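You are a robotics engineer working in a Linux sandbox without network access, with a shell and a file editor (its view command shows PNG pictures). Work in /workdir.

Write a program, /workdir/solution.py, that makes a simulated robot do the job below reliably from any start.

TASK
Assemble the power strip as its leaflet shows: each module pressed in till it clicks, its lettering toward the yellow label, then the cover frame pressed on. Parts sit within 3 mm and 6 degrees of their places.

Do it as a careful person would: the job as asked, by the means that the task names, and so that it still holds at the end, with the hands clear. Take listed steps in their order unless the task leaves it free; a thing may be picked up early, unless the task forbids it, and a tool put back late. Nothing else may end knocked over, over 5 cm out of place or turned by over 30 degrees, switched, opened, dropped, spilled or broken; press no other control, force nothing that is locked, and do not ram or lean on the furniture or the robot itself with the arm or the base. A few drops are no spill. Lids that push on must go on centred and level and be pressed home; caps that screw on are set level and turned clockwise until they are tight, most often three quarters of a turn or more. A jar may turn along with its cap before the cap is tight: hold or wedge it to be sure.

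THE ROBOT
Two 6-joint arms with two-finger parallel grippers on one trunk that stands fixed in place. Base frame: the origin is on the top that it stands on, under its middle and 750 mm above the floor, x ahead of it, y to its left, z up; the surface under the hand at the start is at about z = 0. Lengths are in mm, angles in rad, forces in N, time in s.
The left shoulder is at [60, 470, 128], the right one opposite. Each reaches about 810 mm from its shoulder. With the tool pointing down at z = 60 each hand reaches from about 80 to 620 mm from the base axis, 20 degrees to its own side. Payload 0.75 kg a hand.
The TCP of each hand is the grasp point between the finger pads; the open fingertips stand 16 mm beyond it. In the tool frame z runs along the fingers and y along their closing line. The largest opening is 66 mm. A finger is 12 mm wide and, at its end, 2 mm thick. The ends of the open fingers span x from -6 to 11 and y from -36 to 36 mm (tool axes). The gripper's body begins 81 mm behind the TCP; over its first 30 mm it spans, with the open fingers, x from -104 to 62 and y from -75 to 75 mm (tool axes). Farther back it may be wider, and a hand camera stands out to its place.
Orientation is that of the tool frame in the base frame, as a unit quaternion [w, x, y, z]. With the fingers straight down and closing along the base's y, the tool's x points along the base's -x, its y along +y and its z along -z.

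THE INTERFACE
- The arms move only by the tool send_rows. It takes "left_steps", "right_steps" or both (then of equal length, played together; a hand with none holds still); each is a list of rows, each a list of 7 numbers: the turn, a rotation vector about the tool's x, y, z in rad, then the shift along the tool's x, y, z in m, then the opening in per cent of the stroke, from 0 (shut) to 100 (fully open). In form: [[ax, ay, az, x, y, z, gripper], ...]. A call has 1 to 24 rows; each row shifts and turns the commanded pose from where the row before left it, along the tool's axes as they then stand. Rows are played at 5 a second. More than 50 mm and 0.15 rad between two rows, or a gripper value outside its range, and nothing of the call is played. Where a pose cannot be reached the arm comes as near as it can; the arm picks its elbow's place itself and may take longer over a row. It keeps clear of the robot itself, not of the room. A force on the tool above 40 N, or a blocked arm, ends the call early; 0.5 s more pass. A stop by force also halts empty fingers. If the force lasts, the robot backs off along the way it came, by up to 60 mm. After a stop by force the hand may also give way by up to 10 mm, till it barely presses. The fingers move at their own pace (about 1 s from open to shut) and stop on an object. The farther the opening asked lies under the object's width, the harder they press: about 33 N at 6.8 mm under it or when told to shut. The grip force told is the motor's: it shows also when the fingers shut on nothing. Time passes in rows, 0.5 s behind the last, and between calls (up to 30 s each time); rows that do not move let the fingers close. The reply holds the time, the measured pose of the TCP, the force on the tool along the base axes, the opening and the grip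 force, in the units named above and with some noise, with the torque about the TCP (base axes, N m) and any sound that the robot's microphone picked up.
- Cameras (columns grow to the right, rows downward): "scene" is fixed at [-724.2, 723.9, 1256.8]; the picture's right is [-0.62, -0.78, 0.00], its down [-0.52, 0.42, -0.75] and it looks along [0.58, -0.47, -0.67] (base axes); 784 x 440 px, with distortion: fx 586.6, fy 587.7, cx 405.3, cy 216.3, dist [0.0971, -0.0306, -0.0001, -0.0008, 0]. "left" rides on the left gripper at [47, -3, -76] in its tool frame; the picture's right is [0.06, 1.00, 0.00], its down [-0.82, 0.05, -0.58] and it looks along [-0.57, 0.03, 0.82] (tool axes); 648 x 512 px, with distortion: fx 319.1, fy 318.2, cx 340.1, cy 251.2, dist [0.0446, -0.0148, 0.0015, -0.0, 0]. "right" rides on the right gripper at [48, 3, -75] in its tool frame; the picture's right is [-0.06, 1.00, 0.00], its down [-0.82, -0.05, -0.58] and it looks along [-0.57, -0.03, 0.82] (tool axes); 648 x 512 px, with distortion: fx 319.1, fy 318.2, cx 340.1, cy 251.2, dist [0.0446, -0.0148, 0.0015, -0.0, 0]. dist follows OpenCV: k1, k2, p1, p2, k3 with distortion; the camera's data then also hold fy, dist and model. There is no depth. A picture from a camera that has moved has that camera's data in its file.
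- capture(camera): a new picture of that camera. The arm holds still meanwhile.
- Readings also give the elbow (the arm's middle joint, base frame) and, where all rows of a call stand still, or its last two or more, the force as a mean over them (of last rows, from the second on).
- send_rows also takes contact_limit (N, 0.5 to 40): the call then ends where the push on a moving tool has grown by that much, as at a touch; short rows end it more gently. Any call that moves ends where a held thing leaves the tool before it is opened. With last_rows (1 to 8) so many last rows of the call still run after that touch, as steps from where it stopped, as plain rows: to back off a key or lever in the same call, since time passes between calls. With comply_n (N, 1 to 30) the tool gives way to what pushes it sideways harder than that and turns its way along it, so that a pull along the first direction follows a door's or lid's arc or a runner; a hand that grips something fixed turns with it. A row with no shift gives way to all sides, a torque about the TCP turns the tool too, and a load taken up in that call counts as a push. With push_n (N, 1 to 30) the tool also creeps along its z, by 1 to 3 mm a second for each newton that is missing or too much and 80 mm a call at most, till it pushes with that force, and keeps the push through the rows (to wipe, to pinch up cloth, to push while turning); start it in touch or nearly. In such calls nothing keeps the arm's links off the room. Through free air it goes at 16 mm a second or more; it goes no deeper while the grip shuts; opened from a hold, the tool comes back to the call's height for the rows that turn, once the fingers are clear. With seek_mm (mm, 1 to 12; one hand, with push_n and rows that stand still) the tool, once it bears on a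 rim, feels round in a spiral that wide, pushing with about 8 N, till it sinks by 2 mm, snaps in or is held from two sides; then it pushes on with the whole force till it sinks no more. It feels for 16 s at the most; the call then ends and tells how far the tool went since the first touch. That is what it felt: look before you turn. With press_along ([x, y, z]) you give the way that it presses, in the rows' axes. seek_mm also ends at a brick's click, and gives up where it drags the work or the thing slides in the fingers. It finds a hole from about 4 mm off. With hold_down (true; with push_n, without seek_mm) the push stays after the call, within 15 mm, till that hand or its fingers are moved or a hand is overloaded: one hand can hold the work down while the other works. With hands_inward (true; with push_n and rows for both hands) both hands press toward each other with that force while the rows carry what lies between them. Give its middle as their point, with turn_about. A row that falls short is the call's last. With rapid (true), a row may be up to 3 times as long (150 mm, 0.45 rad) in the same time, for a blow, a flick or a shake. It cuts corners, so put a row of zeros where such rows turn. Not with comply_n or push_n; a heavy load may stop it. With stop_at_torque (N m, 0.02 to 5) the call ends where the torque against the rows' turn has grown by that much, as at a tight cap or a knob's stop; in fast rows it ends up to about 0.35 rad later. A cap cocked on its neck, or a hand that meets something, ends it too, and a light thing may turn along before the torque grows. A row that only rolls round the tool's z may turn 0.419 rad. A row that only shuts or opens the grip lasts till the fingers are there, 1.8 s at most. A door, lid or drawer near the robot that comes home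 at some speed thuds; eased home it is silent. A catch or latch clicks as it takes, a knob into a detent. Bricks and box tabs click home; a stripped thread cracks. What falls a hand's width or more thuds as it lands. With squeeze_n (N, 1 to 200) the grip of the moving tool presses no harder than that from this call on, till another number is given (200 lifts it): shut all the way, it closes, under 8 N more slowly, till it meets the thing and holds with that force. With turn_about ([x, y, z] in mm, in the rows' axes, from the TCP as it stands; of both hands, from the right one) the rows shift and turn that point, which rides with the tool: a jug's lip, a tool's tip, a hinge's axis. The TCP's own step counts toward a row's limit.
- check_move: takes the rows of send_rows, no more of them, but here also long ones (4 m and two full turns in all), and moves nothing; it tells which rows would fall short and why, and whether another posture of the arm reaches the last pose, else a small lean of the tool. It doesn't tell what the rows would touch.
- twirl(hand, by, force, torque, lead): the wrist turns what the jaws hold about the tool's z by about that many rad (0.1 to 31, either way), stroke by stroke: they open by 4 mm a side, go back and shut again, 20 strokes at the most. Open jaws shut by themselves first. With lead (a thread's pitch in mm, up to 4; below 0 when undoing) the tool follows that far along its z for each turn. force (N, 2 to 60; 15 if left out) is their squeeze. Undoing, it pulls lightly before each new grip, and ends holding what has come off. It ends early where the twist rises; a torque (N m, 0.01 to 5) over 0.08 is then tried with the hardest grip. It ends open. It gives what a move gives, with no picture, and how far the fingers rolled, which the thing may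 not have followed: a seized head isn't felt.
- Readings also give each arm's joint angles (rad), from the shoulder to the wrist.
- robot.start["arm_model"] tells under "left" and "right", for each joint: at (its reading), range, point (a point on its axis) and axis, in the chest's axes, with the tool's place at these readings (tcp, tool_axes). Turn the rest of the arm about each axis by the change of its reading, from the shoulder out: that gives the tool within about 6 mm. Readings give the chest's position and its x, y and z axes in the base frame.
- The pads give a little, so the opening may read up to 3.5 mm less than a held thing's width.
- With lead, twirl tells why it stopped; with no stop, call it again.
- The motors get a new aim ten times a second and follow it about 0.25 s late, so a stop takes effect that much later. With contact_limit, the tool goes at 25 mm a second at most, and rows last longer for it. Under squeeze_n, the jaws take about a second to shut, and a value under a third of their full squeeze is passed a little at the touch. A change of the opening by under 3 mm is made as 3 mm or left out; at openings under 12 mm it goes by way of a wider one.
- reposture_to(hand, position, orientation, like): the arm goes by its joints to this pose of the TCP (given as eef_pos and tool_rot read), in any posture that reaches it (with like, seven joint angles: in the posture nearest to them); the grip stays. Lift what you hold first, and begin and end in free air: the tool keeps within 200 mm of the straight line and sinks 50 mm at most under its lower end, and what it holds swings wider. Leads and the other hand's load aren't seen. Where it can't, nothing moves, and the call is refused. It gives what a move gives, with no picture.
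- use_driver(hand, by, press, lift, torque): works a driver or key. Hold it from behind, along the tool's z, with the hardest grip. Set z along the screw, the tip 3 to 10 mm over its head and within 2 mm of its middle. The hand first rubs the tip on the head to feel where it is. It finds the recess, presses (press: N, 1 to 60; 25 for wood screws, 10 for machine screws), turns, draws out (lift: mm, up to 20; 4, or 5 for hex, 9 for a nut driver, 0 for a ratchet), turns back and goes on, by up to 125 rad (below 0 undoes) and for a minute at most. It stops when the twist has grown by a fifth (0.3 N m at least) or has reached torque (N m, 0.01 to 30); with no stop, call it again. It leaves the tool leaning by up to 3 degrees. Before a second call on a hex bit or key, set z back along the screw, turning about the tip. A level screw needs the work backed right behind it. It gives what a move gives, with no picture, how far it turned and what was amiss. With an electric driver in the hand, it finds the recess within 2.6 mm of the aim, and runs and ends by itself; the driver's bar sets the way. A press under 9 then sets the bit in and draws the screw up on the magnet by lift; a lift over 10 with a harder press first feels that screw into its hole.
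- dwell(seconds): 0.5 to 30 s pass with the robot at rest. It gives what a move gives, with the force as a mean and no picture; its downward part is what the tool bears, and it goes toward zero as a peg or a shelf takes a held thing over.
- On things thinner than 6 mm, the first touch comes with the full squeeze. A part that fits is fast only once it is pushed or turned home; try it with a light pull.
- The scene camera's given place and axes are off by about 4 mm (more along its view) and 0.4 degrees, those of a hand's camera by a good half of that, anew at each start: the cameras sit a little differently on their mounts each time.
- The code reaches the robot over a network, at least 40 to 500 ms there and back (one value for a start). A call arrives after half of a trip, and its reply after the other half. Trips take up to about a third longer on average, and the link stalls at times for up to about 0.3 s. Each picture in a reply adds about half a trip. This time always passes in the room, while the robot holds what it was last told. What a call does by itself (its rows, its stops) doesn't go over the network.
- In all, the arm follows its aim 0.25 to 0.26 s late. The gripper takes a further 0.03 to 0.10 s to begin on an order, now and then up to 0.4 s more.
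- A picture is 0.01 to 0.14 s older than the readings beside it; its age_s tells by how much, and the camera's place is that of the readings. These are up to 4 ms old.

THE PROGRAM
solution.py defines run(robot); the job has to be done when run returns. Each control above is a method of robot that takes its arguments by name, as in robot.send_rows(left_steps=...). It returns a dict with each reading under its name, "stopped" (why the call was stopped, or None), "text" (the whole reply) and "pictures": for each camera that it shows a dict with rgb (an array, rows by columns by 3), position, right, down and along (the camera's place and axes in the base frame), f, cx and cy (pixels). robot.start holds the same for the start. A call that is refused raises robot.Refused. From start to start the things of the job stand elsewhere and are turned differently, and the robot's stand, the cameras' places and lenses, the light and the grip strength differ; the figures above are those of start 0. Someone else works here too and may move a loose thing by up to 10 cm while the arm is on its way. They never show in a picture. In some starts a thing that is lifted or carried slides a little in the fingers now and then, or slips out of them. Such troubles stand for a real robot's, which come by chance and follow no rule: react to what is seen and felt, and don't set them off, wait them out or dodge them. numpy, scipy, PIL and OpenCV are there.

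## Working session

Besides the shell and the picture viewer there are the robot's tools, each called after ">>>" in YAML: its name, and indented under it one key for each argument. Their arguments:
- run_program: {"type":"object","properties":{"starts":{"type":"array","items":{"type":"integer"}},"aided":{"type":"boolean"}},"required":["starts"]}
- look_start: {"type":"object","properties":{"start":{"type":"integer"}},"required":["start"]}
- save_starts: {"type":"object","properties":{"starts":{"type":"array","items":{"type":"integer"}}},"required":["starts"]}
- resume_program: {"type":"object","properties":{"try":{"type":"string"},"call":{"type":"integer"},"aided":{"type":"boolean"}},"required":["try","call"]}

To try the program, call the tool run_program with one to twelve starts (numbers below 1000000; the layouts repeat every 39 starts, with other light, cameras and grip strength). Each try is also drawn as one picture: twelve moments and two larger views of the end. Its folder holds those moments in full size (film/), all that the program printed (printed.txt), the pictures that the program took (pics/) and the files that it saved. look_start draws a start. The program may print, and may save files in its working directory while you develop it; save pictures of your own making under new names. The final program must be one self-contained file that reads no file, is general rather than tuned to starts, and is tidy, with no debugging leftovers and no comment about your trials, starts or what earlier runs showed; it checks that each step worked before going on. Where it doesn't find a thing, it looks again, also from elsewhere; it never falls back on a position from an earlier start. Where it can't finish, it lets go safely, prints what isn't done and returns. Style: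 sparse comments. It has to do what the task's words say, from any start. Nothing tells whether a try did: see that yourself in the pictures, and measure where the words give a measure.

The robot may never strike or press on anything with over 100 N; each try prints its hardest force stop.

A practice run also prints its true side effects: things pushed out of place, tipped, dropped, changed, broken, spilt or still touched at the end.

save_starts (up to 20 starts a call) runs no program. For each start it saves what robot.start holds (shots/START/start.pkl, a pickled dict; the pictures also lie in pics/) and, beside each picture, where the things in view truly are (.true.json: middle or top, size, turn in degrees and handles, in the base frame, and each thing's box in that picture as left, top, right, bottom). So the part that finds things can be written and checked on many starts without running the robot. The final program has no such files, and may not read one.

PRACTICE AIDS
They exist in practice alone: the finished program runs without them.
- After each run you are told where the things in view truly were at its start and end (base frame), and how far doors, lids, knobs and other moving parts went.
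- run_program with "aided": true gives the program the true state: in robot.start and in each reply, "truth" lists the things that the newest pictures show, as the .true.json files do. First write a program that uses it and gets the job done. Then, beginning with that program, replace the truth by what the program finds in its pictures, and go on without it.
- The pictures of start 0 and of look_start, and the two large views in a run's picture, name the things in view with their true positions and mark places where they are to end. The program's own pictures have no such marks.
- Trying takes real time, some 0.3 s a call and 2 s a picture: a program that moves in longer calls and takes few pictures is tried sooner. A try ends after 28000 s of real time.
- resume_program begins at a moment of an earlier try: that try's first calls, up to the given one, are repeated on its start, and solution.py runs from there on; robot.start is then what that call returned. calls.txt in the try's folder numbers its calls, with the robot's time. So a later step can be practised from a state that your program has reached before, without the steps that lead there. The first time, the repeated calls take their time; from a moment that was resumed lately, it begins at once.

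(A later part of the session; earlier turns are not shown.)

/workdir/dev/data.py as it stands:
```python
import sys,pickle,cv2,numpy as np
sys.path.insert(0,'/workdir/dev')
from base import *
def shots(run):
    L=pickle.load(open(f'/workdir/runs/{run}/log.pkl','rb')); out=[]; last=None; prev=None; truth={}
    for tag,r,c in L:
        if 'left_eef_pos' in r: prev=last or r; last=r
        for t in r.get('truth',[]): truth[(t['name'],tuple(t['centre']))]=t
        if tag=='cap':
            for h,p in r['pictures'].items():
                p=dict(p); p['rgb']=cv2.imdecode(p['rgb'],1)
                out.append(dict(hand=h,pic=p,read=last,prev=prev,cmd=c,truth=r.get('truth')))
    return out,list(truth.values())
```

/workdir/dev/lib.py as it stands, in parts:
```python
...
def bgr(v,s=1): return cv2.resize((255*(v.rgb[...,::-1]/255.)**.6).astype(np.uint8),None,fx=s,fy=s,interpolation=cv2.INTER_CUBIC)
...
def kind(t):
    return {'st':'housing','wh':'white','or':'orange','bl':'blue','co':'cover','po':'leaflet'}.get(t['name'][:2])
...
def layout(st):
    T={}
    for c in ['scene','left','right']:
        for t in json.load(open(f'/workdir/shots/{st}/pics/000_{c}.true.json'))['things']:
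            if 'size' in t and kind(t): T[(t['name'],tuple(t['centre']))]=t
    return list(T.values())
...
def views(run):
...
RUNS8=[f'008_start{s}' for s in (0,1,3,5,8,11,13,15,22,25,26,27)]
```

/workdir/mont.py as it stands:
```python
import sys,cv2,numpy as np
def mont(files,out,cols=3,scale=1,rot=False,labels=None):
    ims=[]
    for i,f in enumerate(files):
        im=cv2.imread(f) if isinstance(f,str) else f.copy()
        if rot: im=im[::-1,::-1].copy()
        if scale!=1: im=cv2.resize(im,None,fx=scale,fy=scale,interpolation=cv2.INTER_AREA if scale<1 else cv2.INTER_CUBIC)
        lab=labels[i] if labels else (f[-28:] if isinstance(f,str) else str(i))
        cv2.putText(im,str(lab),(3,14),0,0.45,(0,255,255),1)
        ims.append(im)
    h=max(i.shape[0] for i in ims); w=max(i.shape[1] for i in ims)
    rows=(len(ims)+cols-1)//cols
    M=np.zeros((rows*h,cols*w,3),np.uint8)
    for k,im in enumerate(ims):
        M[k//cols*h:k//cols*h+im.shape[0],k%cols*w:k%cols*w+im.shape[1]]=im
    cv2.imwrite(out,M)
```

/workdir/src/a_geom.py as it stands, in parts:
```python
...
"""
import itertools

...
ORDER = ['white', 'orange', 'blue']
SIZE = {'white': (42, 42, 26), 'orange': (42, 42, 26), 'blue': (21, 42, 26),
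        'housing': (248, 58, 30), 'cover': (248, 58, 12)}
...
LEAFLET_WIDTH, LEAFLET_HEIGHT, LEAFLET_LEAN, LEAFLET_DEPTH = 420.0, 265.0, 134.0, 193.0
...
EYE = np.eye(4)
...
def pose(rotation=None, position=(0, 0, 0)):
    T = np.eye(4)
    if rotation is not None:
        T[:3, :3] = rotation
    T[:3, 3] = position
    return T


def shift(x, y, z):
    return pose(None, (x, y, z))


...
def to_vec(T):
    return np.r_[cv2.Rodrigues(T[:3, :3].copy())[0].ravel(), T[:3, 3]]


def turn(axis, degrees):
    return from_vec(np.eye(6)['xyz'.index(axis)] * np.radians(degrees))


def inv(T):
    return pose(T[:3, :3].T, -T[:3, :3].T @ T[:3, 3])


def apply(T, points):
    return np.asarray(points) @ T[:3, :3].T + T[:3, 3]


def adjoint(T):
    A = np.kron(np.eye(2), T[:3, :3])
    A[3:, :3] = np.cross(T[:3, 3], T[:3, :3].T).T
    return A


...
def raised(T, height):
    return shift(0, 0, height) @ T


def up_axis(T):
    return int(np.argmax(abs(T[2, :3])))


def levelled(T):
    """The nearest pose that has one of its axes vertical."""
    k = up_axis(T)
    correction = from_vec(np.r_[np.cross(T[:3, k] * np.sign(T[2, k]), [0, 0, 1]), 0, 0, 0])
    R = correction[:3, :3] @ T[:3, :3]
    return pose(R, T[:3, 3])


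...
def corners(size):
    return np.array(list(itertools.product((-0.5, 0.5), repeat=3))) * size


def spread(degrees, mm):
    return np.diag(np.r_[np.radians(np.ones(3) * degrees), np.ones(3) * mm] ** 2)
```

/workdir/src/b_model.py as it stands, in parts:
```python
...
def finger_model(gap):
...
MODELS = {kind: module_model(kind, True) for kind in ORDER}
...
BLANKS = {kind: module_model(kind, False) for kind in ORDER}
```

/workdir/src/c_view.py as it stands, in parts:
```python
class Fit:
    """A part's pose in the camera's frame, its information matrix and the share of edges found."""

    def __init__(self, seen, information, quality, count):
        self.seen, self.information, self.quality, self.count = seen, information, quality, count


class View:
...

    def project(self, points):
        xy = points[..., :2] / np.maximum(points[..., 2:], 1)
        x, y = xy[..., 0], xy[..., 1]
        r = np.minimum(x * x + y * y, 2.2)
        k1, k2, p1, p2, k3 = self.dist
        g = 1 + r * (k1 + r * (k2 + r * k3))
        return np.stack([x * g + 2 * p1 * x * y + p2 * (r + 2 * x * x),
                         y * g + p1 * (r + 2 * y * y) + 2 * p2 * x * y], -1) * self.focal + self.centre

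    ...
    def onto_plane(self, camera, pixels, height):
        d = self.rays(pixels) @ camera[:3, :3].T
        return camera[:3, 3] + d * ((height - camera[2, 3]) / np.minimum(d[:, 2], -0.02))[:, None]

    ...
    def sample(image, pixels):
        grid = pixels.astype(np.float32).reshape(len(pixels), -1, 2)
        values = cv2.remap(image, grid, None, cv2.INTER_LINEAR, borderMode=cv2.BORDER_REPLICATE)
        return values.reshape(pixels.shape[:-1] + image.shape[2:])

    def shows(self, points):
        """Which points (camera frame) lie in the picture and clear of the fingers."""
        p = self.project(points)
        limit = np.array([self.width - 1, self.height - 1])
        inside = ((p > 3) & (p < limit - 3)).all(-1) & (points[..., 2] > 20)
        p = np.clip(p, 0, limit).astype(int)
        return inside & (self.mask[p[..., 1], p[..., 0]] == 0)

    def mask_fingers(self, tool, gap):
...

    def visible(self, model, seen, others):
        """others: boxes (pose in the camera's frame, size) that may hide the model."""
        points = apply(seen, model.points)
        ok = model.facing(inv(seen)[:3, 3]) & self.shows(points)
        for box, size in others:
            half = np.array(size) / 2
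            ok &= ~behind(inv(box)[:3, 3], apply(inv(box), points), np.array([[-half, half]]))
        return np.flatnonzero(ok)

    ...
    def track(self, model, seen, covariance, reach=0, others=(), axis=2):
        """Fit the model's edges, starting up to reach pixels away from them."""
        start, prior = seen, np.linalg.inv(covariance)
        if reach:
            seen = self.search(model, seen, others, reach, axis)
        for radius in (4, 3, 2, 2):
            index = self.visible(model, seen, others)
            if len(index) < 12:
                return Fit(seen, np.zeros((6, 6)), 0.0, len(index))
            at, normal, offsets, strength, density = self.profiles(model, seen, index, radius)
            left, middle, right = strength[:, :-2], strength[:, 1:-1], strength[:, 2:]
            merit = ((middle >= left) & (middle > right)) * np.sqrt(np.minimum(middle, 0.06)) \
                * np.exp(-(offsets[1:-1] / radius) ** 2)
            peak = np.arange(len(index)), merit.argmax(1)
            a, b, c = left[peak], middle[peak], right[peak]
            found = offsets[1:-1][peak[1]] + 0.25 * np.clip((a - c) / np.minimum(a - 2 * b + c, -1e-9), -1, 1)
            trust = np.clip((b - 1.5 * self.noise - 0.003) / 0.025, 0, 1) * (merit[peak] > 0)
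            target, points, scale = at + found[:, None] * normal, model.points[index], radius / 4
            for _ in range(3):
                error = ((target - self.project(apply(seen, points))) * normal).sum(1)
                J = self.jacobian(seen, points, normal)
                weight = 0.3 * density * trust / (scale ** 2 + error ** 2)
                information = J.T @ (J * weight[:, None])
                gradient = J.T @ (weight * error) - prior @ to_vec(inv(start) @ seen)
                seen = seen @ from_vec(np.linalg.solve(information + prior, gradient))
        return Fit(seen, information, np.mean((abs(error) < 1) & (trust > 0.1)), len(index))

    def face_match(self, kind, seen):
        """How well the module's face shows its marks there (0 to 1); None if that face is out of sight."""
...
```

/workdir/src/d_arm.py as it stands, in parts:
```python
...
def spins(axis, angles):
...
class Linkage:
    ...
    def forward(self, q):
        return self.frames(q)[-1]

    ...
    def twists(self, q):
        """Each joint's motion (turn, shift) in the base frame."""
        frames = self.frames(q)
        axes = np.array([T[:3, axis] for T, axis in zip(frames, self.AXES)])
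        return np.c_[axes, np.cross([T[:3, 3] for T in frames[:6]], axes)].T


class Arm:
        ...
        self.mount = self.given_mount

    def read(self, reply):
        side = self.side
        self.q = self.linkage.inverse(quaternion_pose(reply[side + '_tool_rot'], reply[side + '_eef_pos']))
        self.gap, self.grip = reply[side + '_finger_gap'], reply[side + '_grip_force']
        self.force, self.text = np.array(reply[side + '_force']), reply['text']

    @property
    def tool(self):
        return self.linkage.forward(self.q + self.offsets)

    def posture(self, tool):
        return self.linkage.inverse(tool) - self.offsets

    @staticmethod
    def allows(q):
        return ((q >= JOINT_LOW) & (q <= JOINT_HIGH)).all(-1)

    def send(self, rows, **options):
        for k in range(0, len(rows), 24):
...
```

View /workdir/v/a.png

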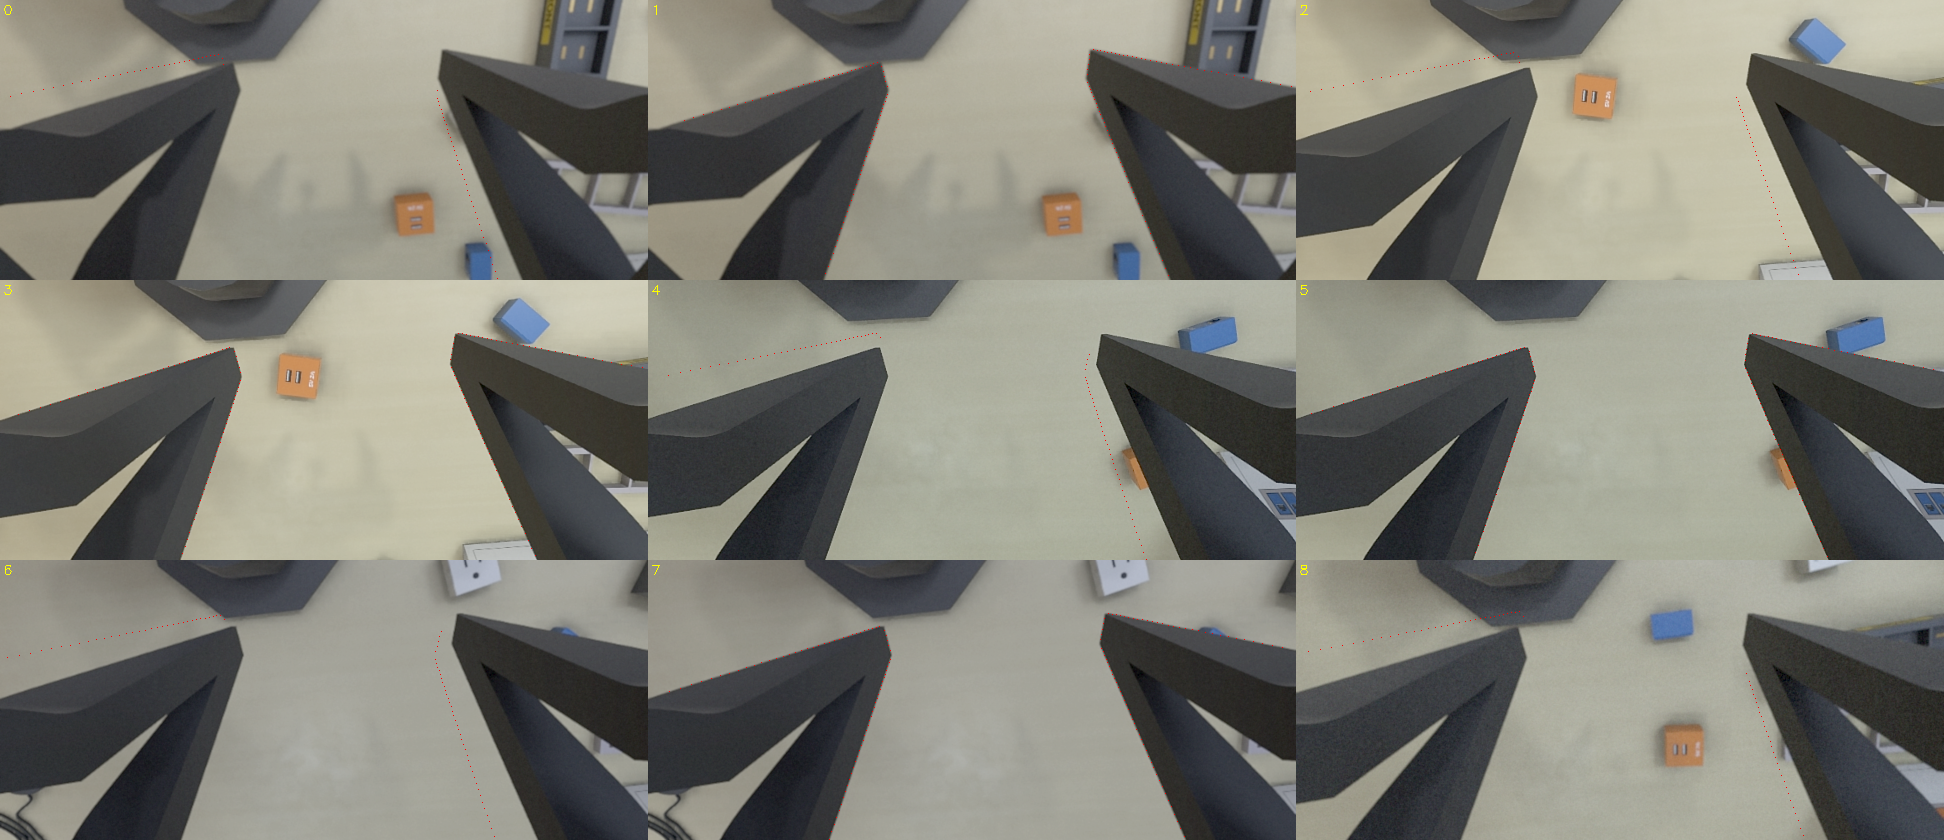

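```bash
cd /workdir; python - <<'E'
s=open('src/c_view.py').read()
s=s.replace('''    def visible(self, model, seen, others):''','''    @functools.cached_property
    def tones(self):
        """Per pixel, how much it looks like the table and like each kind of module (0 to 1)."""
        log = np.log(cv2.GaussianBlur(self.rgb.astype(np.float32), (0, 0), 1.2) + 8)
        tone = np.dstack([log.mean(2), log[..., 2] - log[..., :2].mean(2), log[..., 0] - log[..., 1]])
        table = tone[::4, ::4][self.mask[::4, ::4] == 0]
        table = table[(table[:, 0] > np.percentile(table[:, 0], 80) - 0.5) & (table[:, 2] < np.median(table[:, 2]) + 0.15)]
        table = table[abs(table[:, 1] - np.percentile(table[:, 1], 20)) < 0.04]
        light, cool, red = (tone - np.median(table, 0)).transpose(2, 0, 1)
        return {'table': ramp(cool, 0.18, 0.09) * ramp(light, -0.85, -0.6) * ramp(red, 0.25, 0.15),
                'white': ramp(cool, 0.07, 0.16) * ramp(cool, 0.55, 0.4) * ramp(light, -0.75, -0.5),
                'orange': ramp(red, 0.15, 0.35) * ramp(cool, -0.1, -0.3),
                'blue': ramp(cool, 0.42, 0.62) * ramp(red, -0.12, -0.26)}

    def visible(self, model, seen, others):''')
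open('src/c_view.py','w').write(s)
s=open('src/a_geom.py').read()
s=s.replace("import itertools","import functools\nimport itertools")
s+='''

def ramp(values, zero, one):
    return np.clip((values - zero) / (one - zero), 0, 1)


def resting(kind, T):
    """The pose set down on the table, on the face that is lowest."""
    T = levelled(T)
    T[2, 3] = SIZE[kind][up_axis(T)] / 2
    return T
'''
open('src/a_geom.py','w').write(s)
E
cat > src/f_find.py <<'E'

CELL = 3.0
PLAN_X, PLAN_Y = np.meshgrid(np.arange(-180, 700, CELL), np.arange(-660, 660, CELL), indexing='ij')
LOOSE = spread(4, 15)
HALF_TURNS = [EYE] + [turn(axis, 180) for axis in 'xyz']


def from_above(view, camera, height):
    """The table as the view shows it on the plan's grid: 1 for bare, -1 for covered, 0 for unseen."""
    points = apply(inv(camera), np.dstack([PLAN_X, PLAN_Y, np.full_like(PLAN_X, height)]))
    shown = view.shows(points) & (np.linalg.norm(points, axis=2) < 2 * (camera[2, 3] - height))
    return (2 * view.sample(view.tones['table'], view.project(points)) - 1).astype(np.float32) * shown


def best_match(plan, zones, yaws, span):
    """Where the plan best fits zones: functions of a thing's x and y, with their signs and weights."""
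    rows, columns = np.nonzero(plan)
    if not len(rows):
        return 0, EYE
    crop = np.s_[rows.min():rows.max() + 1, columns.min():columns.max() + 1]
    gx, gy = np.mgrid[-span:span + 1:CELL, -span:span + 1:CELL]
    best = 0, EYE
    for yaw in yaws:
        c, s = np.cos(np.radians(yaw)), np.sin(np.radians(yaw))
        score = 1
        for zone, sign, weight in zones:
            kernel = zone(c * gx + s * gy, c * gy - s * gx).astype(np.float32)
            response = cv2.filter2D(plan[crop], -1, kernel * (sign / kernel.sum()), borderType=cv2.BORDER_CONSTANT)
            score = score * np.maximum(response, 0) ** weight
        score = cv2.blur(score, (3, 3))
        at = np.unravel_index(score.argmax(), score.shape)
        if score[at] > best[0]:
            best = score[at], shift(PLAN_X[crop][at], PLAN_Y[crop][at], 0) @ turn('z', yaw)
    return best


def within(x, y, length, width):
    return (abs(x) <= length / 2) & (abs(y) <= width / 2)


STRIP_ZONES = {
    'housing': [(lambda x, y: within(x, y, 254, 62), -1, 1),
                (lambda x, y: within(x, y, 320, 116) & ~within(x, y, 262, 74), 1, 1)],
    'cover': [(lambda x, y: within(x, y, 250, 59) & ~within(x, y, 232, 43), -1, 1),
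              (lambda x, y: within(x, y, 290, 90) & ~within(x, y, 258, 68) | within(x, y, 220, 26), 1, 1)]}


def find_strip(view, camera, kind, others=()):
    """The fit of the housing or the cover where the view best shows such a bar; None if it shows none."""
    height = SIZE[kind][2] / 2
    score, where = best_match(from_above(view, camera, height), STRIP_ZONES[kind], range(0, 180, 4), 171)
    if score < 0.08:
        return None
    fits = []
    for flip, scale in itertools.product((0, 180), (1.0, 0.95, 1.05)):
        seen = inv(camera) @ raised(where, height) @ turn('z', flip)
        seen[:3, 3] *= scale
        fit = view.track(MODELS[kind], seen, LOOSE, 14, others)
        fits.append(view.track(MODELS[kind], fit.seen, LOOSE, 0, others))
    return max(fits, key=lambda fit: fit.quality * fit.count ** 0.25)


def find_leaflet(plan):
    """The middle of the leaflet's foot, a long straight edge of the bare table that faces the robot."""
    half = LEAFLET_WIDTH / 2
    zones = [(lambda x, y: within(x - 45, y, 90, LEAFLET_WIDTH), -1, 1),
             (lambda x, y: within(x - 9, y, 18, LEAFLET_WIDTH), -1, 1),
             (lambda x, y: within(x + 10, y, 18, LEAFLET_WIDTH), 1, 1),
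             (lambda x, y: within(x - 20, abs(y) - half - 16, 80, 30), 1, 0.3)]
    return best_match(plan * (PLAN_X > 150), zones, range(-30, 31), 264)


def outline(view, kind, seen):
    points = corners(np.array(SIZE[kind]) - 0.8)
    return cv2.convexHull(view.project(apply(seen, points)).astype(np.float32))[:, 0]


def fill(shape, polygon):
    return cv2.fillConvexPoly(np.zeros(shape, np.uint8), np.round(polygon * 8).astype(np.int32), 1, shift=3) > 0


def find_modules(view, camera, kind, taken=(), others=()):
    """Fits for the blobs of the module's colour that lie on the table; taken: outlines to pass over."""
    mask = (view.tones[kind] > 0.5) & (view.mask == 0)
    for polygon in taken:
        mask &= ~fill(mask.shape, polygon)
    pixel = view.focal[0] / camera[2, 3]

    def disc(mm):
        return cv2.getStructuringElement(cv2.MORPH_ELLIPSE, (int(mm * pixel) | 1,) * 2)

    mask = cv2.morphologyEx(mask.astype(np.uint8), cv2.MORPH_CLOSE, disc(3))
    cv2.drawContours(mask, [c for c in cv2.findContours(mask, cv2.RETR_LIST, cv2.CHAIN_APPROX_SIMPLE)[0]
                            if cv2.contourArea(c) < (15 * pixel) ** 2], -1, 1, -1)
    count, labels, stats, centres = cv2.connectedComponentsWithStats(cv2.morphologyEx(mask, cv2.MORPH_OPEN, disc(11)))
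    fits = []
    for k in range(1, count):
        x, y, w, h, area = stats[k]
        depth = apply(inv(camera), view.onto_plane(camera, centres[k], 13))[0, 2]
        if not (250 < area * (depth / view.focal[0]) ** 2 < 5000 and depth < 2 * camera[2, 3]):
            continue
        pad = int(14 * pixel)
        origin = np.maximum([x - pad, y - pad], 0)
        crop = np.s_[origin[1]:y + h + pad, origin[0]:x + w + pad]
        blob, shown = labels[crop] == k, view.mask[crop] == 0
        rim = shown & (cv2.dilate(blob.astype(np.uint8), disc(22)) > cv2.dilate(blob.astype(np.uint8), disc(7)))
        if not rim.any() or view.tones['table'][crop][rim].mean() < 0.35:
            continue
        guesses = []
        for lying, yaw in itertools.product((EYE, turn('y', 90), turn('x', 90)), range(0, 180, 10)):
            where = resting(kind, turn('z', yaw) @ lying)
            where[:3, 3] = view.onto_plane(camera, centres[k], where[2, 3])[0]
            polygon = outline(view, kind, inv(camera) @ where)
            moments = cv2.moments(polygon)
            offset = centres[k] - np.array([moments['m10'], moments['m01']]) / moments['m00']
            drawn = fill(blob.shape, polygon + offset - origin) & shown
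            where[:3, 3] = view.onto_plane(camera, centres[k] + offset, where[2, 3])[0]
            guesses.append(((drawn & blob).sum() / (drawn | blob).sum(), where))
        guesses.sort(key=lambda guess: -guess[0])
        tried = []
        for axis in range(3):
            overlap, where = next(g for g in guesses if up_axis(g[1]) == axis)
            if overlap > max(0.62, guesses[0][0] - 0.06):
                fit = view.track(BLANKS[kind], inv(camera) @ where, spread(2, 10), 5, others, axis)
                tried.append((overlap + 0.3 * fit.quality, fit))
        if tried:
            fits.append(max(tried, key=lambda t: t[0])[1])
    return fits


def find_face(view, kind, seen, others=()):
    """The fit of a module turned the way that shows its marks; None if they cannot be told."""
    turns = [a @ b for a in HALF_TURNS for b in ([EYE] if kind == 'blue' else [EYE, turn('z', 90)])]
    trials = []
    for way in turns:
        if view.face_match(kind, seen @ way) is not None:
            fit = view.track(MODELS[kind], seen @ way, spread(1.5, 4), 0, others)
            trials.append((view.face_match(kind, fit.seen) or 0, fit))
    trials.sort(key=lambda trial: -trial[0])
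    if len(trials) > 1 and trials[0][0] > 0.35 and trials[0][0] > trials[1][0] + 0.12:
        return trials[0][1]
    return None

E
cat > src/g_calibrate.py <<'E'

OFFSET_SPREAD = np.radians([1.5, 1.0, 1.0, 2.5, 2.5, 3.0])
PLAY_OF_JOINTS = spread(0.25, 0.6)


def fit_mount(view):
    """Where the camera sits on the hand, from the fingers' outline; None if that is unclear."""
    mask, view.mask = view.mask, np.zeros_like(view.mask)
    fits = [view.track(finger_model(view.gap), inv(shift(0, 0, z) @ view.arm.given_mount), spread(0.3, 3), 28)
            for z in (0, -4, 4, -8, 8)]
    view.mask = mask
    best = max(fits, key=lambda fit: fit.quality)
    return inv(best.seen) if best.quality > 0.87 else None


class Landmark:
    """A place where a part lies or lay on the table."""

    def __init__(self, kind, where):
        self.kind, self.pose, self.sightings = kind, resting(kind, where), []

    def add(self, view, fit):
        ray = adjoint(inv(fit.seen))[:, 3:] @ fit.seen[:3, 3] * (0.012 if self.kind in ORDER else 0.002)
        doubt = adjoint(inv(fit.seen)) @ PLAY_OF_JOINTS @ adjoint(inv(fit.seen)).T + np.outer(ray, ray)
        if self.kind in ORDER:
            doubt += spread(2, 0.3)
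        self.sightings.append((view.arm, view.q, fit.seen, fit.information @ np.linalg.inv(np.eye(6) + doubt @ fit.information)))


def calibrate(arms, landmarks, rounds=2):
    """Adjust the arms' joint offsets and the landmarks till the sightings agree."""
    size = 12 + 3 * len(landmarks)
    prior = np.r_[np.tile(OFFSET_SPREAD ** -2.0, 2), np.tile([1e-2, 1e-6, 1e-6], len(landmarks))]
    for left in range(rounds)[::-1]:
        H = np.diag(prior)
        g = np.r_[-prior[:12] * np.r_[arms[0].offsets, arms[1].offsets], np.zeros(size - 12)]
        for k, mark in enumerate(landmarks):
            to_part = adjoint(inv(mark.pose))
            slide = to_part @ adjoint(shift(*mark.pose[:3, 3]))[:, 2:5]
            for arm, q, seen, weight in mark.sightings:
                error = to_vec(inv(mark.pose) @ arm.linkage.forward(q + arm.offsets) @ arm.mount @ seen)
                J = np.c_[-to_part @ arm.linkage.twists(q + arm.offsets), slide]
                J_weight = J.T @ weight / (1 + error @ weight @ error / (12 * 4 ** max(left - 1, 0)))
                index = np.r_[6 * arms.index(arm) + np.arange(6), 12 + 3 * k + np.arange(3)]
                H[np.ix_(index, index)] += J_weight @ J
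                g[index] += J_weight @ error
        step = np.linalg.solve(H, g)
        for k, arm in enumerate(arms):
            arm.offsets = arm.offsets + step[6 * k:6 * k + 6]
        for mark, (yaw, x, y) in zip(landmarks, step[12:].reshape(-1, 3)):
            mark.pose = pose(spins(2, yaw)[:3, :3] @ mark.pose[:3, :3], mark.pose[:3, 3] + [x, y, 0])

E
python - <<'E'
s=open('/workdir/src/c_view.py').read()
s=s.replace('''    def project(self, points):''','''    @property
    def camera(self):
        return self.arm.linkage.forward(self.q + self.arm.offsets) @ self.arm.mount

    def project(self, points):''')
open('/workdir/src/c_view.py','w').write(s)
E
cat > dev/t17.py <<'E'
from lib import *
import time
def err(T,t):
    d=T[:3,3]-t['centre']; yaw=np.degrees(np.arctan2(T[1,0],T[0,0]))
    return '%d,%d,%d|%d'%(*d,(yaw-t['yaw']+180)%360-180)
for run in RUNS8:
    arms,V=views(run); tr=layout(int(run[9:])); t0=time.time()
    for a in arms: a.mount=next(m for m in (fit_mount(v) for v in V if v.arm is a) if m is not None)
    for v in V: v.mask[:]=0; v.mask_fingers(inv(v.arm.mount),v.gap)
    for kd in ('housing','cover'):
        t=[t for t in tr if kind(t)==kd][0]; o=''
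        for v in V:
            f=find_strip(v,v.camera,kd)
            if f and f.quality>0.4: o+=' %s%.2f/%d(%s)'%(v.arm.side[0],f.quality,f.count,err(v.camera@f.seen,t))
        print(run[9:],kd[0],o)
    print(round(time.time()-t0,1))
E
cd dev; python t17.py
```

```text
0 h  l0.46/652(245,577,13|-178) l0.68/421(-88,4,15|0) l0.99/311(-18,-5,20|0) l0.43/684(273,490,10|3) r0.80/712(11,-7,-5|1) r0.90/712(10,-2,-4|1) r0.87/470(4,-8,-8|2) r0.87/712(3,-9,-12|2) r0.92/416(-49,-5,-10|-178)
0 c  l0.45/440(81,626,-26|-87) l1.00/369(-18,-7,-1|-1) l0.98/501(-19,-9,4|0) r0.80/592(-195,-69,13|95) r0.98/592(8,0,0|0) r0.87/592(4,-3,-7|0) r0.82/592(-201,-73,10|-84)
19.3
1 h  l0.97/364(8,10,-5|0) l0.89/620(9,3,-11|0) l0.46/684(200,460,-30|85) r1.00/520(0,1,-1|1) r0.99/639(0,4,-2|1) r0.98/708(-6,-2,0|1) r0.94/389(-4,-3,-4|1)
1 c  l1.00/290(2,11,-10|0) l1.00/469(8,10,-3|0) l0.89/592(10,7,-11|0) r1.00/369(0,4,-1|1) r1.00/572(0,6,-2|1) r0.98/592(-6,2,-4|1)
18.1
3 h  l0.77/691(-17,-5,12|2) l0.98/606(-18,8,8|1) l0.71/683(0,-17,14|3) l0.40/712(231,281,9|175) r0.42/684(259,-113,-8|82)
3 c  l0.43/592(31,623,-20|83) l1.00/371(-14,15,-7|2) l0.96/592(0,-1,0|3) l0.84/570(-185,124,28|101) r1.00/413(-11,-3,-2|0) r1.00/534(-9,-8,-3|0) r0.99/592(-10,-2,-1|0) r1.00/269(-9,-1,0|0)
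13.1
5 h  l0.48/648(102,508,-23|-70) l0.92/595(-28,-6,-2|1) l0.84/683(-23,-14,20|1) l0.99/370(-26,-22,23|1) l0.41/712(133,389,2|111) r1.00/286(-15,21,4|2) r0.90/618(-33,9,5|3)
5 c  l1.00/278(-28,-13,9|1) l0.87/460(-21,-11,-24|1) l0.82/592(-24,-17,3|-177) r1.00/302(-6,20,8|3) r0.91/395(-15,29,3|-176) r0.83/592(-31,15,4|-175)
14.5
8 h  l0.90/547(22,12,-15|0) l0.45/680(169,465,19|86) r0.98/644(8,-4,-6|2) r0.92/712(10,2,-4|2) r0.89/712(-2,-7,-8|2) r0.88/632(0,-13,-12|2)
8 c  l1.00/330(18,10,0|0) l0.91/479(23,-18,-13|0) r1.00/422(7,0,-4|2) r1.00/592(9,6,-1|2) r0.91/592(-2,-3,-9|2) r1.00/295(0,-10,-9|2)
18.4
11 h  l0.44/636(203,716,-18|97) l1.00/315(5,3,-12|-1) l0.40/595(288,626,-11|-171) l0.41/680(274,631,22|-171) r1.00/524(-13,-1,3|-2) r1.00/380(-10,-10,4|-2) r0.99/327(-1,1,2|-3) r0.97/692(-4,10,4|-3) r0.98/546(-2,-1,1|-2)
11 c  l1.00/354(6,8,-8|-1) l1.00/516(10,1,-2|0) l0.93/592(3,4,-11|0) r1.00/362(-4,-6,-5|-2) r1.00/430(-1,-16,-4|-1) r0.99/592(10,-3,-3|-2) r0.97/592(-121,-227,22|-104) r0.86/462(-119,-229,-20|-103)
21.0
13 h  l0.44/684(140,502,-23|39) l1.00/431(13,8,-4|2) l0.93/698(26,0,-9|2) r0.85/710(39,-47,-34|1) r1.00/708(52,-32,-7|0) r0.88/696(47,-45,-37|0) r0.75/456(42,-43,-35|0)
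13 c  l1.00/356(11,9,-5|2) l0.97/527(4,14,0|2) l0.96/592(25,7,0|1) l0.59/508(71,-11,-26|-177) r0.85/353(37,-55,-13|1) r0.91/592(48,-31,8|0) r0.71/487(34,-89,14|0) r0.44/592(92,-38,-22|-177)
21.2
15 h  l0.45/700(182,609,-6|71) l0.70/325(-22,35,5|0) l0.40/710(170,501,21|-105) r0.98/712(-4,-11,-1|-1) r1.00/365(1,-18,3|-1) r0.96/712(7,-10,0|-2) r0.95/712(2,-1,0|-2) r0.97/446(0,-12,-7|-1)
15 c  l1.00/262(-10,-10,0|0) l0.87/472(-7,-5,3|0) r1.00/480(-2,-15,-8|0) r1.00/592(3,-21,-1|0) r0.99/592(10,-14,-6|-1) r1.00/233(6,-7,-3|-2) r0.97/365(-144,-99,10|14)
21.0
22 h  l0.95/624(0,0,-2|0) l0.98/712(1,0,-3|0) l1.00/692(3,-1,-1|0) l0.99/321(0,-3,-2|0) l0.43/700(189,416,-37|-99) r0.80/433(-13,12,10|0)
22 c  l0.94/519(-206,251,15|161) l0.99/300(4,1,-4|0) l1.00/592(-203,249,16|160) r1.00/216(-10,11,-3|0) r0.85/592(-18,6,-14|0) r0.90/270(-19,9,-4|0) r1.00/481(-10,11,-3|0) r1.00/309(-5,16,6|0)
18.9
25 h  l1.00/430(-6,-12,3|0) l0.99/684(-4,-14,7|0) l0.43/692(173,436,-23|90) r0.97/408(-15,12,5|0) r0.70/647(-13,7,8|0)
25 c  l1.00/295(-3,-11,7|0) l1.00/443(-6,-12,2|0) l0.97/592(-4,-15,6|0) r1.00/303(-9,15,9|0) r1.00/427(-16,12,1|0) r0.87/567(-12,16,8|0)
18.1
26 h  l0.99/708(-8,-12,0|-1) l0.87/365(-10,-13,-6|-1) l1.00/712(-13,-13,0|-1) l0.95/691(-11,-8,0|-1) l0.42/710(150,159,17|102)
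26 c  l0.44/554(74,640,-30|-96) l1.00/276(-15,-16,1|0) l0.86/505(-18,-10,2|0) r1.00/409(-4,3,1|-2) r1.00/592(-7,-5,0|-2) r0.99/592(11,6,5|-2)
19.7
27 h  l0.90/568(-7,-23,3|2) l0.90/663(-14,-18,0|2) l0.96/688(-1,-26,-1|1) l0.94/470(8,-18,-1|2) r0.96/385(14,-11,-13|0) r0.77/329(25,-27,-28|0)
27 c  l1.00/391(0,-11,6|2) l1.00/527(-6,-6,0|2) l0.84/592(7,-13,5|1) r1.00/245(11,-10,-10|0) r1.00/376(14,-10,-2|0) r0.91/592(17,-9,-15|0)
17.4
```

```bash
cd /workdir; python - <<'E'
s=open('src/c_view.py').read()
s=s.replace("""        return Fit(seen, information, np.mean((abs(error) < 1) & (trust > 0.1)), len(index))""",
"""        tolerance = np.hypot(0.7, 0.25 * self.focal[0] / np.median(apply(seen, points)[:, 2]))
        return Fit(seen, information, np.mean(np.exp(-(error / tolerance) ** 2) * (trust > 0.1)), len(index))""")
open('src/c_view.py','w').write(s)
s=open('src/f_find.py').read()
s=s.replace("""              (lambda x, y: within(x, y, 290, 90) & ~within(x, y, 258, 68) | within(x, y, 220, 26), 1, 1)]}""",
"""              (lambda x, y: within(x, y, 290, 90) & ~within(x, y, 258, 68), 1, 0.5),
              (lambda x, y: within(x, y, 220, 26), 1, 0.5)]}""")
s=s.replace("""    for flip, scale in itertools.product((0, 180), (1.0, 0.95, 1.05)):
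        seen = inv(camera) @ raised(where, height) @ turn('z', flip)
        seen[:3, 3] *= scale
        fit = view.track(MODELS[kind], seen, LOOSE, 14, others)
        fits.append(view.track(MODELS[kind], fit.seen, LOOSE, 0, others))
    return max(fits, key=lambda fit: fit.quality * fit.count ** 0.25)""",
"""    for scale in (1.0, 0.95, 1.05):
        seen = inv(camera) @ raised(where, height)
        seen[:3, 3] *= scale
        for _ in range(3):
            fit = view.track(MODELS[kind], seen, LOOSE, 14, others)
            fits.append(view.track(MODELS[kind], fit.seen, LOOSE, 0, others))
            seen = fits[-1].seen @ turn('z', 180)
        if max(fit.quality for fit in fits) > 0.85:
            break
    return max(fits, key=lambda fit: fit.merit)""")
s=s.replace("range(0, 180, 4), 171)","range(0, 180, 5), 171)")
open('src/f_find.py','w').write(s)
s=open('src/c_view.py').read()
s=s.replace("""information, quality, count

""","""information, quality, count
        self.merit = quality * count ** 0.15

""",1)
open('src/c_view.py','w').write(s)
s=open('src/g_calibrate.py').read()
s=s.replace("best.quality > 0.87","best.quality > 0.8")
open('src/g_calibrate.py','w').write(s)
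E
sed -n 1,12p src/c_view.py; cd dev; sed -i 's/f.quality>0.4/f.quality>0.45/' t17.py; python t17.py
```

```text
class Fit:
    """A part's pose in the camera's frame, its information matrix and the share of edges found."""

    def __init__(self, seen, information, quality, count):
        self.seen, self.information, self.quality, self.count = seen, information, quality, count
        self.merit = quality * count ** 0.15


class View:
    def __init__(self, picture):
        self.rgb = np.asarray(picture['rgb'])
0 h  l0.59/416(-33,0,13|179) l0.91/313(-18,-4,20|0) r0.66/712(11,-7,-5|1) r0.72/712(10,-2,-4|1) r0.71/469(4,-8,-7|2) r0.69/712(3,-9,-12|2) r0.70/417(-46,-5,-9|-178)
0 c  l0.82/373(-13,-7,-8|0) l0.77/525(-17,-11,-1|179) r0.90/369(7,-3,-3|0) r0.81/592(8,0,0|0) r0.78/592(4,-3,-7|0)
16.1
1 h  l0.85/364(8,10,-5|0) l0.75/628(9,5,-12|0) r0.89/520(0,1,-1|1) r0.94/639(0,4,-2|1) r0.87/708(-6,-2,0|1) r0.83/389(-4,-3,-4|1)
1 c  l0.97/290(2,11,-10|0) l0.81/477(11,10,-7|1) l0.83/592(10,7,-10|0) r0.98/369(0,4,-1|1) r0.92/572(0,6,-2|1) r0.88/592(-6,2,-4|1)
14.7
3 h  l0.89/678(-19,-6,15|2) l0.85/606(-18,8,8|1) l0.58/659(-1,-17,15|-176)
3 c  l0.97/222(-13,1,0|2) l0.93/371(-14,15,-7|2) l0.84/592(0,-1,1|3) r0.98/414(-11,-3,-2|0) r0.92/535(-9,-8,-3|0) r0.91/592(-10,-2,-1|0) r0.96/269(-9,-1,0|0)
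16.2
5 h  l0.91/599(-30,-6,6|0) l0.92/652(-24,-18,21|1) l0.93/370(-26,-22,23|1) r0.93/286(-15,21,4|2) r0.79/618(-33,9,5|3)
5 c  l0.78/290(-22,-14,-11|2) l0.78/459(-29,-5,-9|1) l0.74/566(-25,-15,10|-178) r0.96/302(-6,20,8|3) r0.90/425(-14,28,1|3) r0.84/592(-30,17,1|4)
13.1
8 h  l0.76/547(22,12,-15|0) r0.87/644(8,-4,-6|2) r0.78/712(10,2,-4|2) r0.71/712(-2,-7,-8|2) r0.66/633(1,-17,-8|2)
8 c  l0.74/332(6,18,18|0) l0.76/481(23,-20,-14|0) r0.77/433(4,1,3|-177) r0.86/592(9,6,-1|2) r0.83/592(-2,-3,-9|2) r0.87/295(0,-10,-9|2)
16.1
11 h  l0.91/315(5,3,-12|-1) r0.91/524(-13,-1,3|-2) r0.93/380(-10,-10,4|-2) r0.86/327(-1,1,2|-3) r0.86/692(-4,10,4|-3) r0.89/546(-2,-1,1|-2)
11 c  l0.98/354(6,8,-8|-1) l0.92/516(10,1,-2|0) l0.74/592(3,8,-10|179) r0.98/362(-4,-6,-5|-2) r0.92/431(-1,-16,-4|-1) r0.86/592(10,-3,-3|-2)
15.8
13 h  l0.94/431(13,8,-4|2) l0.83/698(26,0,-9|2) r0.68/710(39,-47,-34|1) r0.89/708(52,-32,-7|0) r0.65/712(40,-46,-49|-179) r0.60/462(39,-42,-39|-1)
13 c  l0.96/356(11,9,-5|2) l0.78/540(16,15,-5|1) l0.73/592(25,11,0|-178) r0.79/360(30,-45,-3|-178) r0.69/592(48,-31,8|0) r0.62/478(40,-98,2|179) r0.72/389(42,-42,-22|179)
20.5
15 h  l0.73/265(-10,-10,0|179) r0.87/712(-4,-11,-1|-1) r0.89/365(1,-18,3|-1) r0.83/712(6,-10,0|-2) r0.81/712(2,-1,0|-2) r0.84/446(0,-12,-7|-1)
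15 c  l0.94/262(-10,-10,0|0) l0.89/437(-8,-14,6|0) r0.97/480(-2,-15,-8|0) r0.91/592(3,-21,-1|0) r0.86/592(10,-14,-6|-1) r0.96/233(6,-7,-3|-2)
14.0
22 h  l0.86/624(0,0,-2|0) l0.93/712(1,0,-3|0) l0.90/692(3,-1,-2|0) l0.76/328(0,-1,-3|0) r0.67/431(-13,13,9|0)
22 c  r0.72/592(-18,6,-14|0) r0.77/270(-19,9,-4|0) r0.92/481(-10,11,-3|0) r0.86/309(-6,16,7|0)
16.0
25 h  l0.92/430(-6,-12,3|0) l0.83/684(-4,-14,7|0) r0.85/408(-15,12,5|0) r0.73/620(-12,18,9|0)
25 c  l0.79/348(-1,34,5|0) l0.93/443(-6,-12,2|0) l0.86/592(-4,-15,6|0) r0.85/281(-6,16,0|178) r0.79/434(-12,12,-6|-1) r0.70/592(-12,10,8|179)
16.6
26 h  l0.87/708(-8,-12,0|-1) l0.78/365(-10,-13,-6|-1) l0.89/712(-13,-13,0|-1) l0.82/691(-11,-8,0|-1)
26 c  l0.93/276(-15,-16,1|0) l0.78/479(-18,-10,3|0) r0.98/409(-4,3,1|-2) r0.91/592(-7,-5,0|-2) r0.88/592(11,6,5|-2)
12.6
27 h  l0.80/570(-7,-23,3|2) l0.80/663(-14,-18,0|2) l0.83/688(-1,-26,-1|1) l0.65/418(6,-13,0|-178) r0.81/385(14,-11,-13|0) r0.72/265(17,-9,-29|0)
27 c  l0.97/391(0,-11,6|2) l0.92/526(-6,-6,0|2) l0.74/592(8,-13,2|-178) r0.96/245(11,-10,-10|0) r0.90/376(14,-10,-2|0) r0.81/592(17,-9,-15|0)
12.8
```

```bash
cd /workdir; cat > dev/t18.py <<'E'
from lib import *
ims=[]
for run,i in (('008_start1',7),('008_start22',8),('008_start25',2),('008_start13',2)):
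    arms,V=views(run); v=V[i]
    f=find_strip(v,v.camera,'cover'); p=v.project(apply(f.seen,corners((248,58,12))))
    a=np.maximum(p.min(0)-10,0).astype(int); b=(p.max(0)+10).astype(int)
    im=bgr(v,4)[a[1]*4:b[1]*4,a[0]*4:b[0]*4]; 
    if im.shape[0]>im.shape[1]: im=np.rot90(im).copy()
    ims.append(im[:700,:900])
mont(ims,'/workdir/v/a.png',cols=2)
E
cd dev; python t18.py
```

```text
(no output)
```

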